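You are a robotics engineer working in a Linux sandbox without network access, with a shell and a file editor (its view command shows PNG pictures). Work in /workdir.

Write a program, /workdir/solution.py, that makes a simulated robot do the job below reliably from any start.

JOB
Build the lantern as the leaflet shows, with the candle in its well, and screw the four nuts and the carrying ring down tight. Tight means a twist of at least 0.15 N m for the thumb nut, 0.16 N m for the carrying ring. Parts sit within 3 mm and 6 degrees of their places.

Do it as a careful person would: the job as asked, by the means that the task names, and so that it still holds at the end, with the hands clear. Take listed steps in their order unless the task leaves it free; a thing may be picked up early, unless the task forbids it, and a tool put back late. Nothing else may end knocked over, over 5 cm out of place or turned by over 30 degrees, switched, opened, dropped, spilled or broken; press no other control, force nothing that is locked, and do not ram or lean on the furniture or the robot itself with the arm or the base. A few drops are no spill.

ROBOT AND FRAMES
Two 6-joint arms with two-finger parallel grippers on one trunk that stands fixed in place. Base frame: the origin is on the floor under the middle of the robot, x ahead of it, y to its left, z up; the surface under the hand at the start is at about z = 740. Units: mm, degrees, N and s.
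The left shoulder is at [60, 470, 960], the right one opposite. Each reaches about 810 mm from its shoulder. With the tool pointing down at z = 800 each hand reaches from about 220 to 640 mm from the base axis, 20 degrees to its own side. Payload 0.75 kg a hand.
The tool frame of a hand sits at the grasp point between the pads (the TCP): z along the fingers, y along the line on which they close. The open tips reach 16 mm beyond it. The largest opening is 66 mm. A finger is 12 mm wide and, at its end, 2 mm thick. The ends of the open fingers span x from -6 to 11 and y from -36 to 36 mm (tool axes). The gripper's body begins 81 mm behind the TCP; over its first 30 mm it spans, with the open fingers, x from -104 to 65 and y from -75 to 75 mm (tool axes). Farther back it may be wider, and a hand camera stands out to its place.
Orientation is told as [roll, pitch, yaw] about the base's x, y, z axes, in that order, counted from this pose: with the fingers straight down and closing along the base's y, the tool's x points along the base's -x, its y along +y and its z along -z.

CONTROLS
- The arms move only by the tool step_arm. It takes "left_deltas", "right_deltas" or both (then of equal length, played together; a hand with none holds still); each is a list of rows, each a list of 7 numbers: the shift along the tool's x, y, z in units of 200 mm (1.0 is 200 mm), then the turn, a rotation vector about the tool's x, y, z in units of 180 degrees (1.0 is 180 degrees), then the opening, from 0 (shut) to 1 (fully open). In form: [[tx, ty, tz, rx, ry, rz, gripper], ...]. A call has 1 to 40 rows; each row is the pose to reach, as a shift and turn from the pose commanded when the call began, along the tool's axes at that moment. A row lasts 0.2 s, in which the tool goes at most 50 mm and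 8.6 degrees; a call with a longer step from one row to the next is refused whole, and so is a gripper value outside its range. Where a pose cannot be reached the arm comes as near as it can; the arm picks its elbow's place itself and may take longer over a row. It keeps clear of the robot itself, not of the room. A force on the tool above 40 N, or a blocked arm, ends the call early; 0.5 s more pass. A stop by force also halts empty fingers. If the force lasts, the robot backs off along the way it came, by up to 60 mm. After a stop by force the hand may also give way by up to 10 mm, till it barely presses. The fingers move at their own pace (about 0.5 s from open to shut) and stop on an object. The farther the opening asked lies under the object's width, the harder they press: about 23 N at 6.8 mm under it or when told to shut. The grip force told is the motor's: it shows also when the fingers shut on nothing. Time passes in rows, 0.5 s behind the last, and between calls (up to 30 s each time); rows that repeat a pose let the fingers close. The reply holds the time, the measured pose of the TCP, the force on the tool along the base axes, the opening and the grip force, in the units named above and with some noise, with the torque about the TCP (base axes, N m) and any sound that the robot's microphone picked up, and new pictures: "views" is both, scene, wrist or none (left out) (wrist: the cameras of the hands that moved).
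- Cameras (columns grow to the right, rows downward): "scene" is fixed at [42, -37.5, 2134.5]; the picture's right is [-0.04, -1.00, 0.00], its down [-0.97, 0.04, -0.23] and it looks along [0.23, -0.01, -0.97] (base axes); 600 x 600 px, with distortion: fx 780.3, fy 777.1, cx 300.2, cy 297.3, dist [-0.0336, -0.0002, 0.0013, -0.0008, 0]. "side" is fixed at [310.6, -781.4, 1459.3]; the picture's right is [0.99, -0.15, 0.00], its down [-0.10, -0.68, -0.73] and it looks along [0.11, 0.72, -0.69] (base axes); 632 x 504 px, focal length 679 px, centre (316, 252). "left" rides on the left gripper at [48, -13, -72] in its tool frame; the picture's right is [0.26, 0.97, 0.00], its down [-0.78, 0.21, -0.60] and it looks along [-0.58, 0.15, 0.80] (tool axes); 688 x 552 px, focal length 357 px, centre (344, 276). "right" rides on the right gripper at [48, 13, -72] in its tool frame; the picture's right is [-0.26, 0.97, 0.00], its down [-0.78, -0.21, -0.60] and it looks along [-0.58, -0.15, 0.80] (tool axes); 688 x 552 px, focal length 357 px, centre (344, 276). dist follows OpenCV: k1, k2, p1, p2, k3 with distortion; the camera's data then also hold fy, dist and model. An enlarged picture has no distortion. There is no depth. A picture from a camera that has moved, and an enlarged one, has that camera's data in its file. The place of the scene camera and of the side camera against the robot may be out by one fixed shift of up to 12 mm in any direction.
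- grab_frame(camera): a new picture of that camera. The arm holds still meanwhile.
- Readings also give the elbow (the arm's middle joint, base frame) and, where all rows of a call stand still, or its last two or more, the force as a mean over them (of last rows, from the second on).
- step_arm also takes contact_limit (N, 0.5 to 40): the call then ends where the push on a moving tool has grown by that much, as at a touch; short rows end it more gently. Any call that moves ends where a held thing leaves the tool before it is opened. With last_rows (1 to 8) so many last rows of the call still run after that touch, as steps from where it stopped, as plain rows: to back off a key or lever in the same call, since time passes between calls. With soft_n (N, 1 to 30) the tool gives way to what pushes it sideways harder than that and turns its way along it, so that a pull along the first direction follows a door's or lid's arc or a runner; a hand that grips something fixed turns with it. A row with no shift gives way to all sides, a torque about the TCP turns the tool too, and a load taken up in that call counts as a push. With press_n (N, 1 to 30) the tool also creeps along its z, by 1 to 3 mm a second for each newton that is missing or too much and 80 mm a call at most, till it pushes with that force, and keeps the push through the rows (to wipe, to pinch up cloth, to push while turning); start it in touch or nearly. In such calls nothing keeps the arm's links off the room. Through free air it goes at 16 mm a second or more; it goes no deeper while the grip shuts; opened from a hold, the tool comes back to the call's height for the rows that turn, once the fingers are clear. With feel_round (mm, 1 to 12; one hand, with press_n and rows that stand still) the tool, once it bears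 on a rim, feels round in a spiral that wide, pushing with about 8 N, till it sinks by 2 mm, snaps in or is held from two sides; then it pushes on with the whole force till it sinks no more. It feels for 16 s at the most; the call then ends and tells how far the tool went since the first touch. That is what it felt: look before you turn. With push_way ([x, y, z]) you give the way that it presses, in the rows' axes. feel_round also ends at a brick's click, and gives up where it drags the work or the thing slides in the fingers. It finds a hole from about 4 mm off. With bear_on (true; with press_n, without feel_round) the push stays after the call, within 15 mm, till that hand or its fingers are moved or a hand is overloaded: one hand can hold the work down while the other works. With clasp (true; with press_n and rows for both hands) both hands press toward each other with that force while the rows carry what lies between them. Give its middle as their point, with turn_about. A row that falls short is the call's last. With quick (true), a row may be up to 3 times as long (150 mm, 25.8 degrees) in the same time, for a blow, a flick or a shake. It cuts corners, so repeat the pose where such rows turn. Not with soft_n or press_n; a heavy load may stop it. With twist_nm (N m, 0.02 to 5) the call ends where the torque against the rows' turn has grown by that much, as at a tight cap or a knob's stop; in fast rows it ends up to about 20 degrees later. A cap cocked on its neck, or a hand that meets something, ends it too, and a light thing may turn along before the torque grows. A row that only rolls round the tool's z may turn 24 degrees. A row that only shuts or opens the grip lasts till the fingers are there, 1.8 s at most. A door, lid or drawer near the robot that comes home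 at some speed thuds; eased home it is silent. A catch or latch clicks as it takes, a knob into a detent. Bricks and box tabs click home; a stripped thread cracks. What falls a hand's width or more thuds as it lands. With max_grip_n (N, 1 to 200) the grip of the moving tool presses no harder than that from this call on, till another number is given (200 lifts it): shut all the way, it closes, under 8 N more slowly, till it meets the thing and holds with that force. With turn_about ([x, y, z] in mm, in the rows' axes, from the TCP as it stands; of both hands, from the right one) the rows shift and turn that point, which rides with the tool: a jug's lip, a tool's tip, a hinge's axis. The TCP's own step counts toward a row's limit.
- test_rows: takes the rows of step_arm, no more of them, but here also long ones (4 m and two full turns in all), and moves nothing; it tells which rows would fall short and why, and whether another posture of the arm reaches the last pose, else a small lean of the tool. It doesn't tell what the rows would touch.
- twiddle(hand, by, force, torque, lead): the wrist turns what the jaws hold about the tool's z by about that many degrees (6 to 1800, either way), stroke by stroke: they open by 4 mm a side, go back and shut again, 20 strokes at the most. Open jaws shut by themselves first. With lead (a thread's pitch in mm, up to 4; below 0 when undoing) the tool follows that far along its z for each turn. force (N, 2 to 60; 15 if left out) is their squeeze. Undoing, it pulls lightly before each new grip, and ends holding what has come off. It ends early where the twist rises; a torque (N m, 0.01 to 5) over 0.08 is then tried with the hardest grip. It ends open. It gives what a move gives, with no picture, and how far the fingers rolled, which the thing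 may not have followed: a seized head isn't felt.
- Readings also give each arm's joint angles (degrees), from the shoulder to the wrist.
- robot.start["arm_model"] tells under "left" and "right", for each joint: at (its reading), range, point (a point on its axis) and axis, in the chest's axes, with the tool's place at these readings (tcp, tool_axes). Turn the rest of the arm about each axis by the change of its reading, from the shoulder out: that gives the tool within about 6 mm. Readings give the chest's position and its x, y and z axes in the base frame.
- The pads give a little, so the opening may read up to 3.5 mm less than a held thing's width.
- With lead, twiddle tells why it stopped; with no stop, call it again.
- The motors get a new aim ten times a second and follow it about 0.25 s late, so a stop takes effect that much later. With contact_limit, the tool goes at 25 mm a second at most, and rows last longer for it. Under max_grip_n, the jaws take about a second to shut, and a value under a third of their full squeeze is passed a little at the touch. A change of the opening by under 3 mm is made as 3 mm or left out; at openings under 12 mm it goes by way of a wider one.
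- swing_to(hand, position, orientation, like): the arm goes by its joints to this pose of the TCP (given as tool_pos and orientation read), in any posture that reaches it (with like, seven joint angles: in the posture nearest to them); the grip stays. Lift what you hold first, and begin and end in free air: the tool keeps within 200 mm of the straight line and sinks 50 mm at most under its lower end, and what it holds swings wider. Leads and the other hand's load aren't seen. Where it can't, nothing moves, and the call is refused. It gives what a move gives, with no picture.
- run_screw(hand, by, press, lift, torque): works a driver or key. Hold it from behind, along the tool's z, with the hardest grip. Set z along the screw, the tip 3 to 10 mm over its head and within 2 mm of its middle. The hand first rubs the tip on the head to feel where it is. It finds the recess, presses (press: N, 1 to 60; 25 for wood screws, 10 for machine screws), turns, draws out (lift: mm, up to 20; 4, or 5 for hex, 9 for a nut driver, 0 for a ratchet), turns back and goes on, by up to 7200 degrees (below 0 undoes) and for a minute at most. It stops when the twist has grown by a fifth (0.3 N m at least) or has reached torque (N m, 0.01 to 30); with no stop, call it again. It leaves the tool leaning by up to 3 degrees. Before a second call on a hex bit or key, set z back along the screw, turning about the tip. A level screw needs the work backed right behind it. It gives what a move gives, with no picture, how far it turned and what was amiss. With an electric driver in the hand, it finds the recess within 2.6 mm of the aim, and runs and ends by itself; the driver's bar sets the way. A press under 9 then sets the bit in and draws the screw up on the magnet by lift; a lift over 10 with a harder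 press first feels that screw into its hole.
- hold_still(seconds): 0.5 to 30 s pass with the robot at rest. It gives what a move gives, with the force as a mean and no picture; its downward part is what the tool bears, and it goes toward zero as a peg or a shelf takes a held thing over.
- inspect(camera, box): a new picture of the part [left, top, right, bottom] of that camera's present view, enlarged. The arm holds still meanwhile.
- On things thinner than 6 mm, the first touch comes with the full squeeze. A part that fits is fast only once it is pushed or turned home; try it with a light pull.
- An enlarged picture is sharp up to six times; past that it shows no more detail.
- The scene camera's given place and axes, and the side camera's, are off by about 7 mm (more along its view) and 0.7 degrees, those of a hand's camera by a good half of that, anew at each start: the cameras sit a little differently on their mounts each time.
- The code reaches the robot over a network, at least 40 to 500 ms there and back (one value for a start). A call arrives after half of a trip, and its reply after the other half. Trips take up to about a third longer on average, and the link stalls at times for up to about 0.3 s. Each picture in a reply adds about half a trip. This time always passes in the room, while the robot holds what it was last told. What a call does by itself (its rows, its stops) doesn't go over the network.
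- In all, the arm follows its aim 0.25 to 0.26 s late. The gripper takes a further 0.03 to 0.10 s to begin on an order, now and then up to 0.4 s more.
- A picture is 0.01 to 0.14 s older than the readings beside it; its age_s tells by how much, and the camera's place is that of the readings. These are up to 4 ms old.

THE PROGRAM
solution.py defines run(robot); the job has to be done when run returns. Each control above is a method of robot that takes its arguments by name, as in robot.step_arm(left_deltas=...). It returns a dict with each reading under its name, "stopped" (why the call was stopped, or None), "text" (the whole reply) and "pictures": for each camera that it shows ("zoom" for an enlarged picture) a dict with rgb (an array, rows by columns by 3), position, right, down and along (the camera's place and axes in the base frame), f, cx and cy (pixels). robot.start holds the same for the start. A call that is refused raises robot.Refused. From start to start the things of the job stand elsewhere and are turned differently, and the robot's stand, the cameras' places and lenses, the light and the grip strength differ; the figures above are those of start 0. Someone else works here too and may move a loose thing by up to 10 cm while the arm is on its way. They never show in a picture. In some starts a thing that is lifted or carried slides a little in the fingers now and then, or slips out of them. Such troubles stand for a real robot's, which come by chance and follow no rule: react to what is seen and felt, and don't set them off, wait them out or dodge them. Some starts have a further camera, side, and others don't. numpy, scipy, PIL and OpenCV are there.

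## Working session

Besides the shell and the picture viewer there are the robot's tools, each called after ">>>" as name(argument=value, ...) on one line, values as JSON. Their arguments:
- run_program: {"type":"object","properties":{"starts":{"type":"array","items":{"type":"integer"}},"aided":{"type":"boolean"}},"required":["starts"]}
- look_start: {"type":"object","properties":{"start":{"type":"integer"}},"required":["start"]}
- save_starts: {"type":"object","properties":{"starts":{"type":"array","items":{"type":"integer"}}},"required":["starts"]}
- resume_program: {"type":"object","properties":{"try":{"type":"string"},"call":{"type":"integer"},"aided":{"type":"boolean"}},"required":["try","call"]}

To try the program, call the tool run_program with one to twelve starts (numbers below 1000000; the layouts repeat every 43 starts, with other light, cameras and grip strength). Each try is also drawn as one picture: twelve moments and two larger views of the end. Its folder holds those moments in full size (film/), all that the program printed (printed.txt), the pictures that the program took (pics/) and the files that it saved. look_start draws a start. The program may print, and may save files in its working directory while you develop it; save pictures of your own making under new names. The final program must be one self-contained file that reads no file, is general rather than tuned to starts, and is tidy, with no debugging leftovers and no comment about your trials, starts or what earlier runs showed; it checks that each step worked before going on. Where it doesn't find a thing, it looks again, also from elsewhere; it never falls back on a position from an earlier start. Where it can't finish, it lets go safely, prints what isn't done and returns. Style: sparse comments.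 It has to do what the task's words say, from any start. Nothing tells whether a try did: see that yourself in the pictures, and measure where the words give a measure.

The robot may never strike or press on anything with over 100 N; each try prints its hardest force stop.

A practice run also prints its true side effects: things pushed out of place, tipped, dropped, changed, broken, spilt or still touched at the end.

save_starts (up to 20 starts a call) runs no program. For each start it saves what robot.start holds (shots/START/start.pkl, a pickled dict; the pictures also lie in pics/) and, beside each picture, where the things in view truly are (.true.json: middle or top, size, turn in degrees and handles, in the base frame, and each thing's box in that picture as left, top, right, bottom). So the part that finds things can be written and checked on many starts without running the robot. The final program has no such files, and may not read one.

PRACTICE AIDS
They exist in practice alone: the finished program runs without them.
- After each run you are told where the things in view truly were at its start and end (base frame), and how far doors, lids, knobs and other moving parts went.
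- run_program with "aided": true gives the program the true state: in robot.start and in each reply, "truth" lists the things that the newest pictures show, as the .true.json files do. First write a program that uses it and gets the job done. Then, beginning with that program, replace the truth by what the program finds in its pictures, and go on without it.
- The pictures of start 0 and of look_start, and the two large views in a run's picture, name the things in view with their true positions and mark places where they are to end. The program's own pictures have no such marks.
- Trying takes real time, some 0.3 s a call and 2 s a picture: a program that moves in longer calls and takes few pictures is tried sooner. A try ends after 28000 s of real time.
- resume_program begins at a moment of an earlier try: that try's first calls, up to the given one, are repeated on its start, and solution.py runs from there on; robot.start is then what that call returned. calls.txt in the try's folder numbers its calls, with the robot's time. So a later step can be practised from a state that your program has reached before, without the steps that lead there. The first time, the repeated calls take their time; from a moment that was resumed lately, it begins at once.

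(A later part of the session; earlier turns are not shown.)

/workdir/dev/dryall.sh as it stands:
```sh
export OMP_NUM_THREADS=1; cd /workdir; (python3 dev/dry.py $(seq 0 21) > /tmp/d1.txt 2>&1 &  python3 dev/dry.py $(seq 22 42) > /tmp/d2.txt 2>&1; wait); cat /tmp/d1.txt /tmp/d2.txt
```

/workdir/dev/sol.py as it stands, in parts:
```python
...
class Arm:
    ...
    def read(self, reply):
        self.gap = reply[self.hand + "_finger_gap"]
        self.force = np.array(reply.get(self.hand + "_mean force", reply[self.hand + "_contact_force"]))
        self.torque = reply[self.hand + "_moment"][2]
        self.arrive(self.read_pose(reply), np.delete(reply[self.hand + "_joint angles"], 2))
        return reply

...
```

```bash
cd /workdir && ls && cat solution.py && wc -l dev/sol.py dev/src/* && cp -r dev/src dev/src_v9 && cat dev/build.sh && cat dev/hj.py | head -120
```

```text
dev
pics
runs
shots
solution.py
start0
view
import sys; sys.path.insert(0,'/workdir/dev')
from chaos import *
def run(robot):
    D.left=14
    job=begin(robot)
    r=np.random.default_rng(int(abs(robot.start['left_tool_pos'][0])*10))
    chaos(job,{'post':list(r.uniform(.15,.75,3)),'candle':[r.uniform(.3,.7)]},skip=('pane','roof','cowl','nut','ring'))
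    base_slip(r.uniform(.2,.7))
    finish(job)
  2497 dev/sol.py
   146 dev/src/10_geom.py
   287 dev/src/20_shapes.py
   162 dev/src/30_view.py
   346 dev/src/40_world.py
   233 dev/src/45_find.py
   242 dev/src/50_arm.py
   233 dev/src/60_plan.py
   285 dev/src/70_hands.py
   563 dev/src/80_job.py
  4994 total
#!/bin/bash
cat /workdir/dev/src/*.py > /workdir/dev/sol.py
# dev harness for the Job: logging, overlays, checkpoints
from h import *
import functools,os,traceback,glob
class D: robot=None; job=None; fits=[]; truth=None; n0=0; save=True; depth=0; plans=False; left=99
def L(*a): D.robot and D.robot.note('  '*D.depth+' '.join(str(x) for x in a))
_m=World.measure
def measure(s,view,camera,bodies,*a,**k):
    f=_m(s,view,camera,bodies,*a,**k); f.body=bodies[0]; f.n=len(bodies); D.fits.append(f); return f
World.measure=measure
def fs(f): return f"{f.body.kind}{'+' if f.n>1 else ''}:{f.share:.2f}/{f.count}{'' if f.good else '!'}{f'(s{f.surprise:.0f})' if f.surprise>14 else ''}"
def jpg(view,fits,name):
    overlay(view,fits,name+'.jpg')
def true_of(b):
    c=[t for k,T,t in true_poses(D.robot.truth or []) if k==b.kind]
    if not c: return ''
    t=min(c,key=lambda t:norm(np.array(t['centre'])-b.middle)); return f"true {t['centre']} z{t['foot_top_z'][0]} y{t['yaw']:.0f} t{t['tilt']}"
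_look=Hands.look
def look_(s,arm,*w,**k):
    D.fits=[]; r=_look(s,arm,*w,**k); jpg(arm.view,D.fits,f'v{D.robot.n:04d}')
    o=f"LOOK {arm.hand[0]} v{D.robot.n} {' '.join(fs(f) for f in D.fits if (f.count>12 and not(f.good and f.body.kind in('rack','board'))) or f.body in w)}"
    for b in w[-1:]:
        seats=[x for x in s.seats.get(b.kind,[]) if x.parent.found]
        x=min(seats,key=lambda x:norm(x.T[:2,3]-b.p[:2])) if seats else None
        o+=f" | miss {np.round(x.miss(b),1).tolist()}" if x and norm(x.T[:2,3]-b.p[:2])<25 else f" | at {np.round(b.middle,1).tolist()} y{yaw_of(b.T):.0f}"
        o+=' '+true_of(b)
    if len(w)>1 and w[0].kind=='base': o+=' B'+true_of(w[0])[5:].replace('z740.0 ','')
    L(o); return r
Hands.look=look_
_disc=Sight.discover
def disc(s,body,*a,**k):
    D.fits=[]; r=_disc(s,body,*a,**k); L('DISCOVER',body.kind,r,np.round(body.middle).tolist(),*map(fs,D.fits)); return r
Sight.discover=disc
_id=Sight.identifies
def id_(s,body,*a,**k):
    D.fits=[]; r=_id(s,body,*a,**k); L('IDENTIFY',body.kind,r,np.round(body.middle).tolist(),f'lean {lean_of(body.T):.0f} v{D.robot.n if D.robot else 0}',*map(fs,D.fits),true_of(body) if D.robot else ''); return r
Sight.identifies=id_
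def traced(cls,name):
    f=getattr(cls,name)
    @functools.wraps(f)
    def g(s,*a,**k):
        L('>',name,*[x if isinstance(x,str) else getattr(x,'kind',None) or getattr(x,'hand',None) or '' for x in a]); D.depth+=1
        try: return f(s,*a,**k)
        except Trouble as e:
            if not getattr(e,'told',0): e.told=1; L('TROUBLE',e); D.robot and print(f"#{D.robot.n} t{D.robot.t:.0f} trouble in {name}: {e}"); D.left-=5 if isinstance(e,Lost) else 1
            if D.left<=0: raise KeyboardInterrupt
            raise
        finally: D.depth-=1
    setattr(cls,name,g)
for n in 'survey calibrate install peek make_room make_way enter lower screw ferry stand_by move_base recover put_back set_down free_hands search examine'.split():
    for c in(Hands,Job):
        if n in c.__dict__: traced(c,n)
_pm=sol.plan_move
def pm(arms,body,T,*a,**k):
    t=time.time(); m=_pm(arms,body,T,*a,**k)
    if D.robot and m and D.plans: L(f'PLAN {body.kind} {m.arm.hand} cost {m.cost:.1f} tilt {180-lean_of(T@m.taken):.0f}/{180-lean_of(m.target@m.held):.0f} spot {np.round(apply(m.held,PAD)).tolist()} to {np.round(m.target[:3,3]).tolist()} {time.time()-t:.1f}s')
    return m
sol.plan_move=pm
_fetch=Hands.reach_for
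def fetch_(s,m,body):
    L(f'PLAN {body.kind} {m.arm.hand} cost {m.cost:.1f} tilt {180-lean_of(body.T@m.taken):.0f}/{180-lean_of(m.target@m.held):.0f} camz {(m.target@m.held)[2,0]:.2f} w{m.width} spot {np.round(apply(m.held,PAD)).tolist()} to {np.round(m.target[:3,3]).tolist()}'); return _fetch(s,m,body)
Hands.reach_for=fetch_
_tg=Job.tighten
def tg(arm):
    r=_tg(arm); L(f'TIGHTEN {r:.3f}'); D.tq.append(round(float(r),2)); return r
Job.tighten=staticmethod(tg); D.tq=[]
_rg=Hands.read_grooves
def rg(s,*a):
    l=a[0].local; _rg(s,*a)
    if a[0].local is not l and s.surveyed: L('GROOVES changed')
Hands.read_grooves=rg
_adv=Job.advance
def adv(s):
    tag=s.unfinished()[0].kind if s.home is not None else 'prep'; _adv(s); checkpoint(s,tag)
    if D.stop and D.stop(s): raise KeyboardInterrupt
Job.advance=adv; D.stop=None
class Rec(Logged):
    truth=None; t=0
    def __getattr__(s,name):
        f=Logged.__getattr__(s,name)
        def call(**k):
            r=f(**k); s.truth=r.get('truth',s.truth); s.t=r.get('time_s',s.t); return r
        return call
def bind(job,robot):
    job.robot=robot
    for a in job.arms: a.robot=robot
def checkpoint(job,tag):
    r=job.robot; bind(job,None); v=[a.view for a in job.arms]
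    for a in job.arms: a.view=None
    pickle.dump(job,open(f'ck{r.n}.pkl','wb')); bind(job,r)
    for a,x in zip(job.arms,v): a.view=x
    L(f'CHECKPOINT {r.n} t{r.t} {tag}')
def upgrade(job):
    for k,g in job.world.parts.items():
        for b in g:
            b.shape=SHAPES[k]
            if not hasattr(b,'pinch'): b.pinch=None
            if not hasattr(b,'ferried'): b.ferried=0
    for d in(job.world.seats,job.world.slots):
        for g in d.values():
            for s in g: s.leeway=6.0 if s.kind=='pane' else 2.9
    if not hasattr(job,'home'): job.home=job.base.T if job.sited else None
    if not hasattr(job,'area'): job.area=AREA
    return job
def begin(robot,ck=None):
    D.robot=robot=Rec(robot)
    if ck:
        job=pickle.load(open(f'/workdir/runs/{ck[0]}/ck{ck[1]}.pkl','rb')); bind(job,robot); robot.n=ck[1]
        upgrade(job)
    else: job=Job(robot)
    D.job=job; return job
def cal(job):
    for a in job.arms: L('CAL',a.hand,a.joints.offsets,'wrist',untwist(a.wrist.local),'cam',untwist(inv(a.mount)@a.camera.local))
def scene_overlay(job,name='scene.jpg',cam='scene'):
    s=job.sight(cam); im=s.view.rgb[...,::-1].copy()
    for b in job.world.bodies: draw(im,s.view,s.camera,b)
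    cv2.imwrite(name,im)

def finish(job,stop=None):
    D.stop=stop
    import builtins; sol.print=lambda *a,**k:(None if getattr(a[0],'told',0) else builtins.print(*a))
```

```bash
cd /workdir && bash dev/dryall.sh 2>&1 | tail -20
```

```text
23: f-cowl f-ring B320,-122,75 c5 l16 f-candle pane:l8/22 12s
24: f-cowl f-nut B290,7,75 c6 l16 f-ring 9s
25: f-nut f-ring B300,-13,75 c5 l16 ring:r17/14 10s
26: B300,-30,0 c4 l16 pane:l10/31 f-ring 7s
27*: B290,-3,0 c6 l16 f-ring 7s
28: B400,-112,75 c8 l16 f-candle pane:r18/31 pane:l9/31 f-pane pane:r19/31 f-pane pane:l10/31 cowl:l7/39 nut:r8/39 nut:r8/39 8s
29: f-nut f-nut B330,-57,75 c5 l16 pane:l8/31 pane:l14/39 8s
30: B310,-22,75 c5 l16 f-candle 8s
31: B320,-17,75 c6 l16 f-cowl 8s
32: B310,-21,75 c5 l16 7s
33: f-cowl f-nut B290,-30,0 c6 l16 pane:l9/31 9s
34: f-cowl B300,1,75 c5 l16 6s
35: f-candle f-nut B320,21,0 c6 l16 post:r7/22 6s
36: B290,-34,0 c5 l16 pane:l11/31 f-ring 7s
37: f-candle f-nut B280,-7,0 c9 l29 f-ring 9s
38: f-nut f-nut B300,-3,75 c11 l36 14s
39: f-nut f-nut f-ring B280,-15,0 c5 l16 f-ring 12s
40: f-nut f-nut B330,-104,75 c6 l16 f-candle pane:l8/22 13s
41: f-cowl f-ring B370,-18,0 c9 l16 post:r8/22 pane:l15/39 9s
42*: f-nut B290,2,0 c4 l16 f-ring 10s
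```

```bash
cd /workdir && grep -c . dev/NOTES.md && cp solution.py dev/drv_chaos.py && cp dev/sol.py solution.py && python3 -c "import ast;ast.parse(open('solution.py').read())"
```

```text
16
```

>>> run_program(starts=[77,85])

```text
start 77: the program ran to its end; ended at 2345 s after 1222 calls; force stops 0; side effects: none; picture: runs/037_start77/film.png
truly, at the start (base frame, mm): lantern base middle [481.0, -28.0, 819.0], turned 78.0 degrees; grooved corner post middle [460.0, -180.0, 810.0], turned -90.0 degrees; lantern pane middle [380.0, 150.0, 803.0], turned -90.0 degrees; grooved corner post middle [530.0, -180.0, 810.0], turned 0.0 degrees; lantern pane middle [430.0, 150.0, 803.0], turned -90.0 degrees; grooved corner post middle [460.0, -250.0, 810.0], turned 0.0 degrees; lantern pane middle [480.0, 150.0, 803.0], turned -90.0 degrees; grooved corner post middle [530.0, -250.0, 810.0], turned 90.0 degrees; lantern pane middle [530.0, 150.0, 803.0], turned -90.0 degrees; flameless pillar candle middle [254.0, 139.0, 778.0], turned 98.0 degrees; lantern roof middle [424.0, -374.0, 774.0], turned -87.0 degrees; copper cowl middle [328.0, 0.0, 748.0], turned -126.0 degrees; thumb nut middle [253.0, -196.0, 746.0], turned -155.0 degrees; thumb nut middle [622.0, -317.0, 746.0], turned 5.0 degrees; thumb nut middle [260.0, -127.0, 746.0], turned -11.0 degrees; thumb nut middle [369.0, -200.0, 746.0], turned 134.0 degrees
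truly, at the end (base frame, mm): lantern base middle [298.0, -6.0, 819.0], turned 84.0 degrees; grooved corner post middle [254.0, 49.0, 819.0], turned -96.0 degrees; lantern pane middle [248.0, 0.0, 821.0], turned -96.0 degrees; grooved corner post middle [243.0, -50.0, 819.0], turned -6.0 degrees; lantern pane middle [292.0, -56.0, 821.0], turned 174.0 degrees; grooved corner post middle [342.0, -61.0, 819.0], turned 84.0 degrees; lantern pane middle [303.0, 44.0, 821.0], turned 174.0 degrees; grooved corner post middle [354.0, 38.0, 819.0], turned 174.0 degrees; lantern pane middle [348.0, -11.0, 821.0], turned -97.0 degrees; flameless pillar candle middle [297.0, -5.0, 797.0], turned 121.0 degrees; lantern roof middle [298.0, -7.0, 913.0], turned -6.0 degrees; copper cowl middle [297.0, -7.0, 931.0], turned -102.0 degrees; thumb nut middle [243.0, -50.0, 893.0], turned 180.0 degrees; thumb nut middle [353.0, 38.0, 893.0], turned 43.0 degrees; thumb nut middle [254.0, 49.0, 893.0], turned -1.0 degrees; thumb nut middle [343.0, -61.0, 893.0], turned 144.0 degrees
the ring has moved
The lantern is built.

start 85: the program ran to its end; ended at 2140 s after 1340 calls; force stops 0; side effects: none; picture: runs/037_start85/film.png
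truly, at the start (base frame, mm): lantern base middle [390.0, 2.0, 819.0], turned -94.0 degrees; grooved corner post middle [460.0, -130.0, 810.0], turned -90.0 degrees; lantern pane middle [380.0, 200.0, 803.0], turned -90.0 degrees; grooved corner post middle [530.0, -130.0, 810.0], turned 0.0 degrees; lantern pane middle [430.0, 200.0, 803.0], turned -90.0 degrees; grooved corner post middle [460.0, -200.0, 810.0], turned 0.0 degrees; lantern pane middle [480.0, 200.0, 803.0], turned -90.0 degrees; grooved corner post middle [530.0, -200.0, 810.0], turned 90.0 degrees; lantern pane middle [530.0, 200.0, 803.0], turned -90.0 degrees; flameless pillar candle middle [433.0, 414.0, 778.0], turned 160.0 degrees; lantern roof middle [435.0, -328.0, 774.0], turned -88.0 degrees; copper cowl middle [275.0, 171.0, 748.0], turned -63.0 degrees; thumb nut middle [340.0, 120.0, 746.0], turned -11.0 degrees; thumb nut middle [286.0, -335.0, 746.0], turned -134.0 degrees; thumb nut middle [542.0, 80.0, 746.0], turned 152.0 degrees; thumb nut middle [229.0, -253.0, 746.0], turned 105.0 degrees
truly, at the end (base frame, mm): lantern base middle [294.0, -14.0, 819.0], turned -90.0 degrees; grooved corner post middle [244.0, 36.0, 819.0], turned -91.0 degrees; lantern pane middle [244.0, -15.0, 821.0], turned -90.0 degrees; grooved corner post middle [244.0, -64.0, 819.0], turned 0.0 degrees; lantern pane middle [294.0, -64.0, 821.0], turned 180.0 degrees; grooved corner post middle [343.0, -64.0, 819.0], turned 90.0 degrees; lantern pane middle [343.0, -14.0, 821.0], turned -90.0 degrees; grooved corner post middle [344.0, 36.0, 819.0], turned -180.0 degrees; lantern pane middle [294.0, 36.0, 821.0], turned -180.0 degrees; flameless pillar candle middle [293.0, -14.0, 797.0],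 turned 101.0 degrees; lantern roof middle [293.0, -14.0, 913.0], turned -90.0 degrees; copper cowl middle [294.0, -14.0, 931.0], turned -80.0 degrees; thumb nut middle [244.0, 36.0, 893.0], turned -116.0 degrees; thumb nut middle [244.0, -64.0, 893.0], turned -113.0 degrees; thumb nut middle [344.0, 36.0, 893.0], turned 116.0 degrees; thumb nut middle [344.0, -64.0, 893.0], turned 111.0 degrees
the candle is not where it was
the ring is not in the fingers
The lantern is built.
```

View /workdir/runs/037_start77/film.png

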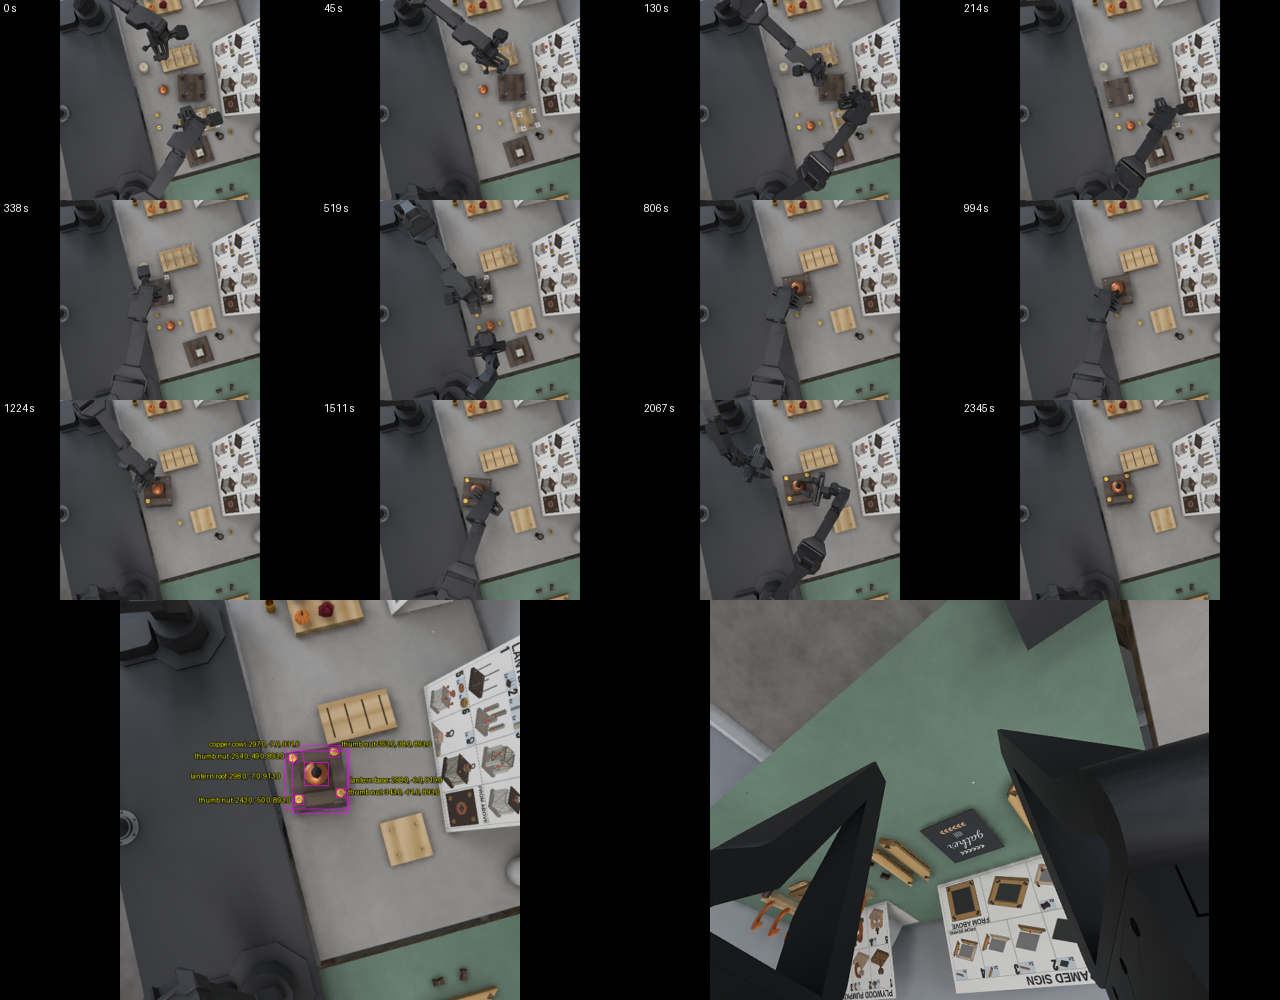

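View /workdir/runs/037_start85/film.png

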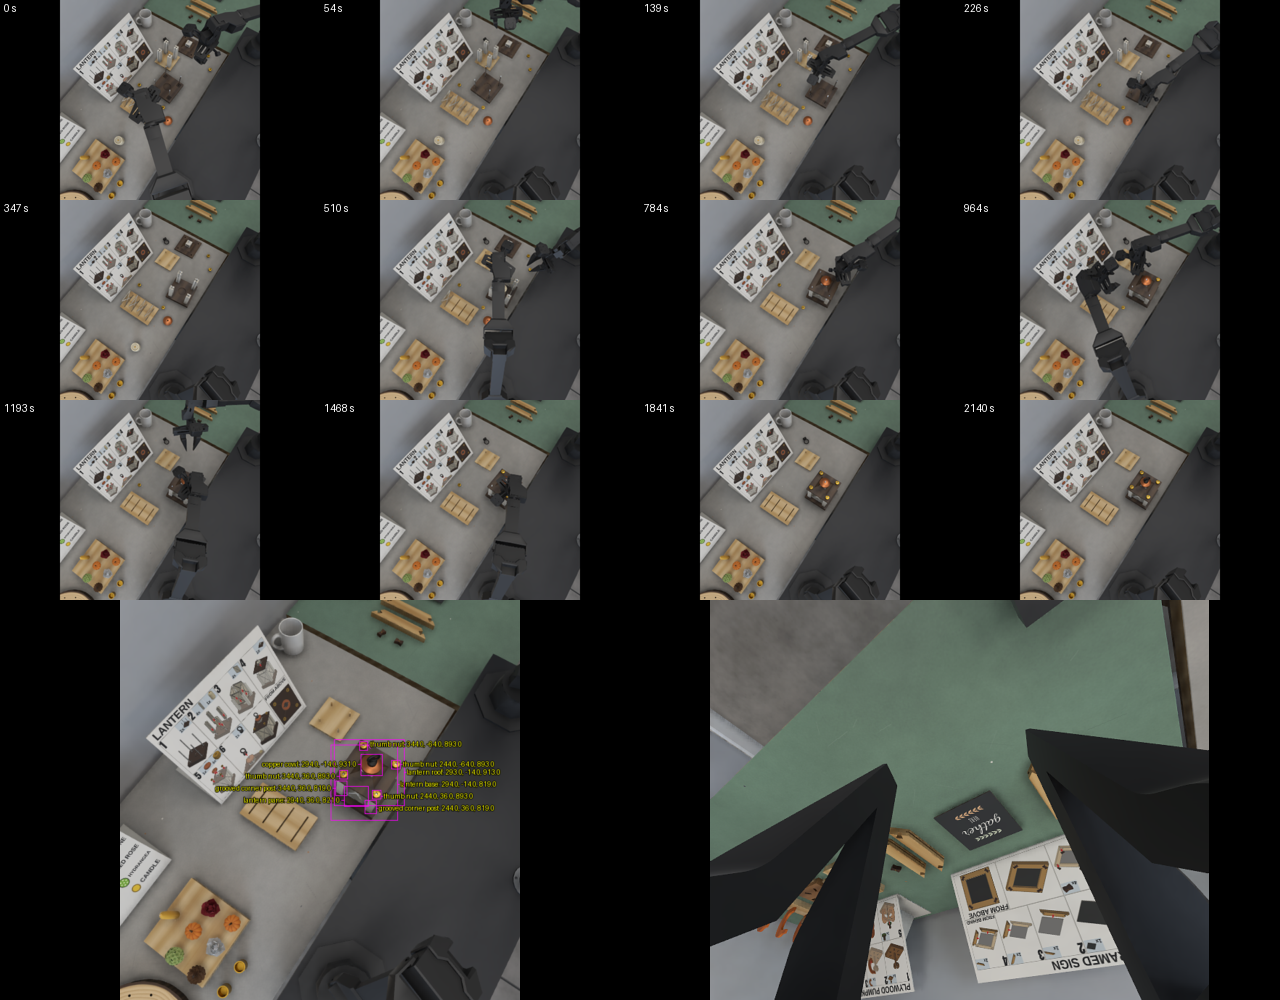

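```bash
cd /workdir && ls runs/037_start85 && ls runs/037_start85/pics | wc -l && tail -15 runs/037_start85/calls.txt | cut -c1-250; df -h . | tail -1
```

```text
calls.txt
film
film.png
pics
printed.txt
solution.py
538
1326 2116.5 s step_arm
1327 2118.0 s step_arm
1328 2119.4 s step_arm
1329 2120.8 s step_arm
1330 2122.5 s step_arm
1331 2123.6 s hold_still
1332 2124.8 s hold_still
1333 2125.9 s hold_still
1334 2127.1 s hold_still
1335 2127.9 s step_arm
1336 2129.1 s step_arm
1337 2130.2 s step_arm
1338 2130.3 s grab_frame
1339 2132.8 s step_arm
1340 2140.3 s step_arm
/dev/vda        252G   12G   70G  15% /
```

```bash
cd /workdir && for r in runs/037_start* runs/035_start* runs/032_start*; do echo $r $(stat -c %y $r/solution.py | cut -c12-19) $(ls -tr $r/pics/* | head -1 | xargs stat -c %y | cut -c12-19) $(ls -t $r/pics/* | head -1 | xargs stat -c %y| cut -c12-19) $(stat -c %y $r/film.png| cut -c12-19) $(ls $r/pics/*.png | wc -l) $(tail -1 $r/calls.txt); done; sed -n 120,200p dev/hj.py; cat dev/h.py
```

```text
runs/037_start77 14:43:23 00:00:00 00:00:00 00:00:00 239 1222 2344.3 s step_arm
runs/037_start85 14:43:23 00:00:00 00:00:00 00:00:00 269 1340 2140.3 s step_arm
runs/035_start14 11:34:22 00:00:00 00:00:00 00:00:00 283 1816 3554.7 s step_arm
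runs/035_start18 11:33:37 00:00:00 00:00:00 00:00:00 260 1575 2331.7 s step_arm
runs/035_start25 11:33:39 00:00:00 00:00:00 00:00:00 265 1261 2222.4 s step_arm
runs/035_start26 11:33:39 00:00:00 00:00:00 00:00:00 289 1374 2039.8 s step_arm
runs/035_start28 11:33:31 00:00:00 00:00:00 00:00:00 269 1311 1987.7 s step_arm
runs/035_start31 11:34:16 00:00:00 00:00:00 00:00:00 179 397 727.6 s inspect
runs/035_start33 11:34:21 00:00:00 00:00:00 00:00:00 159 286 623.0 s grab_frame
runs/035_start38 11:34:10 00:00:00 00:00:00 00:00:00 163 328 698.2 s grab_frame
runs/032_start12 06:19:34 00:00:00 00:00:00 00:00:00 266 1186 1888.6 s step_arm
runs/032_start14 06:19:33 00:00:00 00:00:00 00:00:00 827 2188 4355.2 s grab_frame
runs/032_start28 06:19:51 00:00:00 00:00:00 00:00:00 297 561 823.4 s grab_frame
runs/032_start30 06:19:33 00:00:00 00:00:00 00:00:00 244 1259 2184.3 s step_arm
runs/032_start36 06:19:54 00:00:00 00:00:00 00:00:00 233 1259 2083.0 s step_arm
runs/032_start38 06:19:53 00:00:00 00:00:00 00:00:00 594 1793 2740.6 s grab_frame
runs/032_start40 06:19:34 00:00:00 00:00:00 00:00:00 322 1329 2408.1 s step_arm
runs/032_start7 06:19:53 00:00:00 00:00:00 00:00:00 313 1812 3264.8 s step_arm
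    import builtins; sol.print=lambda *a,**k:(None if getattr(a[0],'told',0) else builtins.print(*a))
    try: job.build(); print('DONE' if not job.unfinished() else 'NOT DONE '+job.unfinished()[0].kind,f't{D.robot.t:.0f}',D.tq)
    except KeyboardInterrupt: print('stopped')
    except Exception as e: L(traceback.format_exc()); print(repr(e))
    cal(job); L('CPU',time.process_time())
def resync(job,robot,n):
    job.robot.n=n
    for a in job.arms: a.read(robot.start); a.aim=a.q.copy(); a.opening=min(a.gap,66)
# dev harness
import os
for k in('OMP_NUM_THREADS','OPENBLAS_NUM_THREADS','MKL_NUM_THREADS'): os.environ[k]='1'
import sys,pickle,json,time; sys.path.insert(0,'/workdir/dev')
from sol import *
import sol
cv2.setNumThreads(1)
np.set_printoptions(precision=2,suppress=True,linewidth=170)
KIND={'lantern base':'base','grooved corner post':'post','lantern pane':'pane','flameless pillar candle':'candle','lantern roof':'roof','copper cowl':'cowl','thumb nut':'nut'}
def true_poses(truth):
    out=[]
    for t in truth:
        k=KIND.get(t['name'])
        if k: out.append((k,flat(*t['centre'][:2],t['foot_top_z'][0],t['yaw']),t))
    return out
def saved(s):
    st=pickle.load(open(f'/workdir/shots/{s}/start.pkl','rb')); truth={}
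    for c in st['pictures']:
        for t in json.load(open(f'/workdir/shots/{s}/pics/000_{c}.true.json'))['things']: truth[t['name'],tuple(t['centre'])]=t
    tp=true_poses(truth.values()); c=np.mean([T[:3,3] for k,T,_ in tp if k=='pane'],0)
    return st,tp+[('rack',flat(c[0],c[1],740),0),('board',flat(c[0]+40,c[1]-365,740),0)]
def draw(im,view,cam,b,col=(0,255,0)):
    P=b.shape.outline(apply(inv(b.T),cam.p))[0]; P=apply(inv(cam.T)@b.T,P)
    for u in view.pixels(P[P[:,2]>10]):
        if abs(u).max()<3000: cv2.circle(im,(int(u[0]*8),int(u[1]*8)),5,col,-1,cv2.LINE_AA,3)
def down(p,yaw=0,tilt=0,toward=0):
    return pose(p,rot(tilt*np.cross(-Z,heading(toward)))@rot((0,0,yaw))@TOOL_DOWN)
def aim_camera(arm,target,dist,toward,slope,v=-0.35):
    """tool pose whose camera sees target at picture height v, from the given direction"""
    ray=heading(toward)*np.cos(np.radians(slope))-Z*np.sin(np.radians(slope))
    best=None
    for roll in range(0,360,15):
        a=arm.camera.local[:3,:3]@unit([0,v,1]); k=np.cross(a,ray); R=rot(ray*roll)@rot(unit(k)*np.degrees(np.arccos(a@ray)))
        T=pose(target-ray*dist-R@arm.camera.local[:3,3],R); q=arm.solve(T)
        if (q<LOWEST).any() or (q>HIGHEST).any(): continue
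        c=T[2,2]*100+abs(q[5])*.1
        if best is None or c<best[0]: best=c,T
N=[0]
def overlay(view,fits,name=None,scale=1):
    im=view.rgb[...,::-1].copy(); im=(255*(im/255.)**.75).astype(np.uint8)
    if scale!=1: im=cv2.resize(im,None,fx=scale,fy=scale,interpolation=cv2.INTER_CUBIC)
    for f in fits:
        for (u,v),h in zip(f.uv,f.hit): cv2.circle(im,(int(((u+.5)*scale-.5)*8),int(((v+.5)*scale-.5)*8)),6,((0,255,0) if f.good else (255,200,0)) if h else (0,0,255),-1,cv2.LINE_AA,3)
    cv2.imwrite(name or f'o{N[0]:03d}.png',im); N[0]+=1
def keep(world,arm,v,tag):
    pickle.dump(dict(rgb=v.rgb,f=v.f,c=v.c,cam=arm.camera.T,tool=arm.T,gap=arm.gap,hand=arm.hand,tag=tag,bodies=[(b.kind,b.T) for b in world.bodies]),open(f'k{N[0]:03d}.pkl','wb')); cv2.imwrite(f'k{N[0]:03d}.png',v.rgb[...,::-1]); N[0]+=1
USUAL=('stops so far','time_s','left_','right_','chest','left joints','right joints')
class Logged:
    h='right'
    def __init__(s,robot):
        s.r=robot; s.start=robot.start; s.Refused=robot.Refused; s.f=open('log.txt','w'); s.n=0; s.t0=time.time()
    def note(s,*a): print(*a,file=s.f,flush=True)
    def __getattr__(s,name):
        def call(**k):
            s.n+=1
            h=s.h='left' if 'left_deltas' in k or k.get('hand')=='left' else 'right' if 'right_deltas' in k else s.h
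            rows=k.get(h+'_deltas'); o={a:b for a,b in k.items() if 'deltas' not in a}
            head=f"#{s.n} [{time.time()-s.t0:.0f}] {name.replace('step_arm',h[0].upper())} {o or ''}"
            if rows: head+=f" {len(rows)}r {np.round(np.array(rows[-1])*[200,200,200,180,180,180,66],1).tolist()}"
            try: r=getattr(s.r,name)(**k)
            except Exception as e: s.note(head,'REFUSED',e); raise
            if h+'_tool_pos' in r:
                head+=f" -> t{r['time_s']} {r[h+'_tool_pos']} {r[h+'_orientation']} F{r.get(h+'_mean force',r[h+'_contact_force'])} M{r[h+'_moment']} gap {r[h+'_finger_gap']} g{r[h+'_grip_force']}"
                ex=[l for l in r['text'].split('\n') if not l.startswith(USUAL)]
                if ex: head+='\n      ! '+' | '.join(ex)
            if name not in('grab_frame','inspect'): s.note(head)
            return r
        return call
def spy(robot,p,w=40,cam='side',name=None):
    c=robot.start['pictures'][cam]; v=View(c); u=v.pixels(apply(inv(v.told),p)); u=np.clip(u,w+1,(v.w-w-1,v.h-w-1))
    r=robot.inspect(camera=cam,box=[int(u[0]-w),int(u[1]-w),int(u[0]+w),int(u[1]+w)])
    cv2.imwrite(name or f'o{N[0]:03d}.png',(255*(r['pictures']['zoom']['rgb'][...,::-1]/255.)**.75).astype(np.uint8)); N[0]+=1
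    return r
def go(a,T,z=1030):
    up=lambda T:a.solve(pose([*T[:2,3],max(T[2,3],z)],T[:3,:3]))
    path=a.curve([up(a.T),up(T),a.solve(T)]); return a.play(path+path[-1:])
def err(a,b,target): return untwist(inv(target)@b.T)
def rows(l,g): return [[*map(float,np.array(x,float)/(200,200,200,180,180,180)),g/66] for x in l]
def spy0(robot,p,w=40,cam='side',st=0):
    c=pickle.load(open(f'/workdir/shots/{st}/start.pkl','rb'))['pictures'][cam]; v=View(c); u=v.pixels(apply(inv(v.told),p)); u=np.clip(u,w+1,(v.w-w-1,v.h-w-1))
    r=robot.inspect(camera=cam,box=[int(u[0]-w),int(u[1]-w),int(u[0]+w),int(u[1]+w)])
    cv2.imwrite(f'o{N[0]:03d}.png',(255*(r['pictures']['zoom']['rgb'][...,::-1]/255.)**.75).astype(np.uint8)); N[0]+=1
    return r
```

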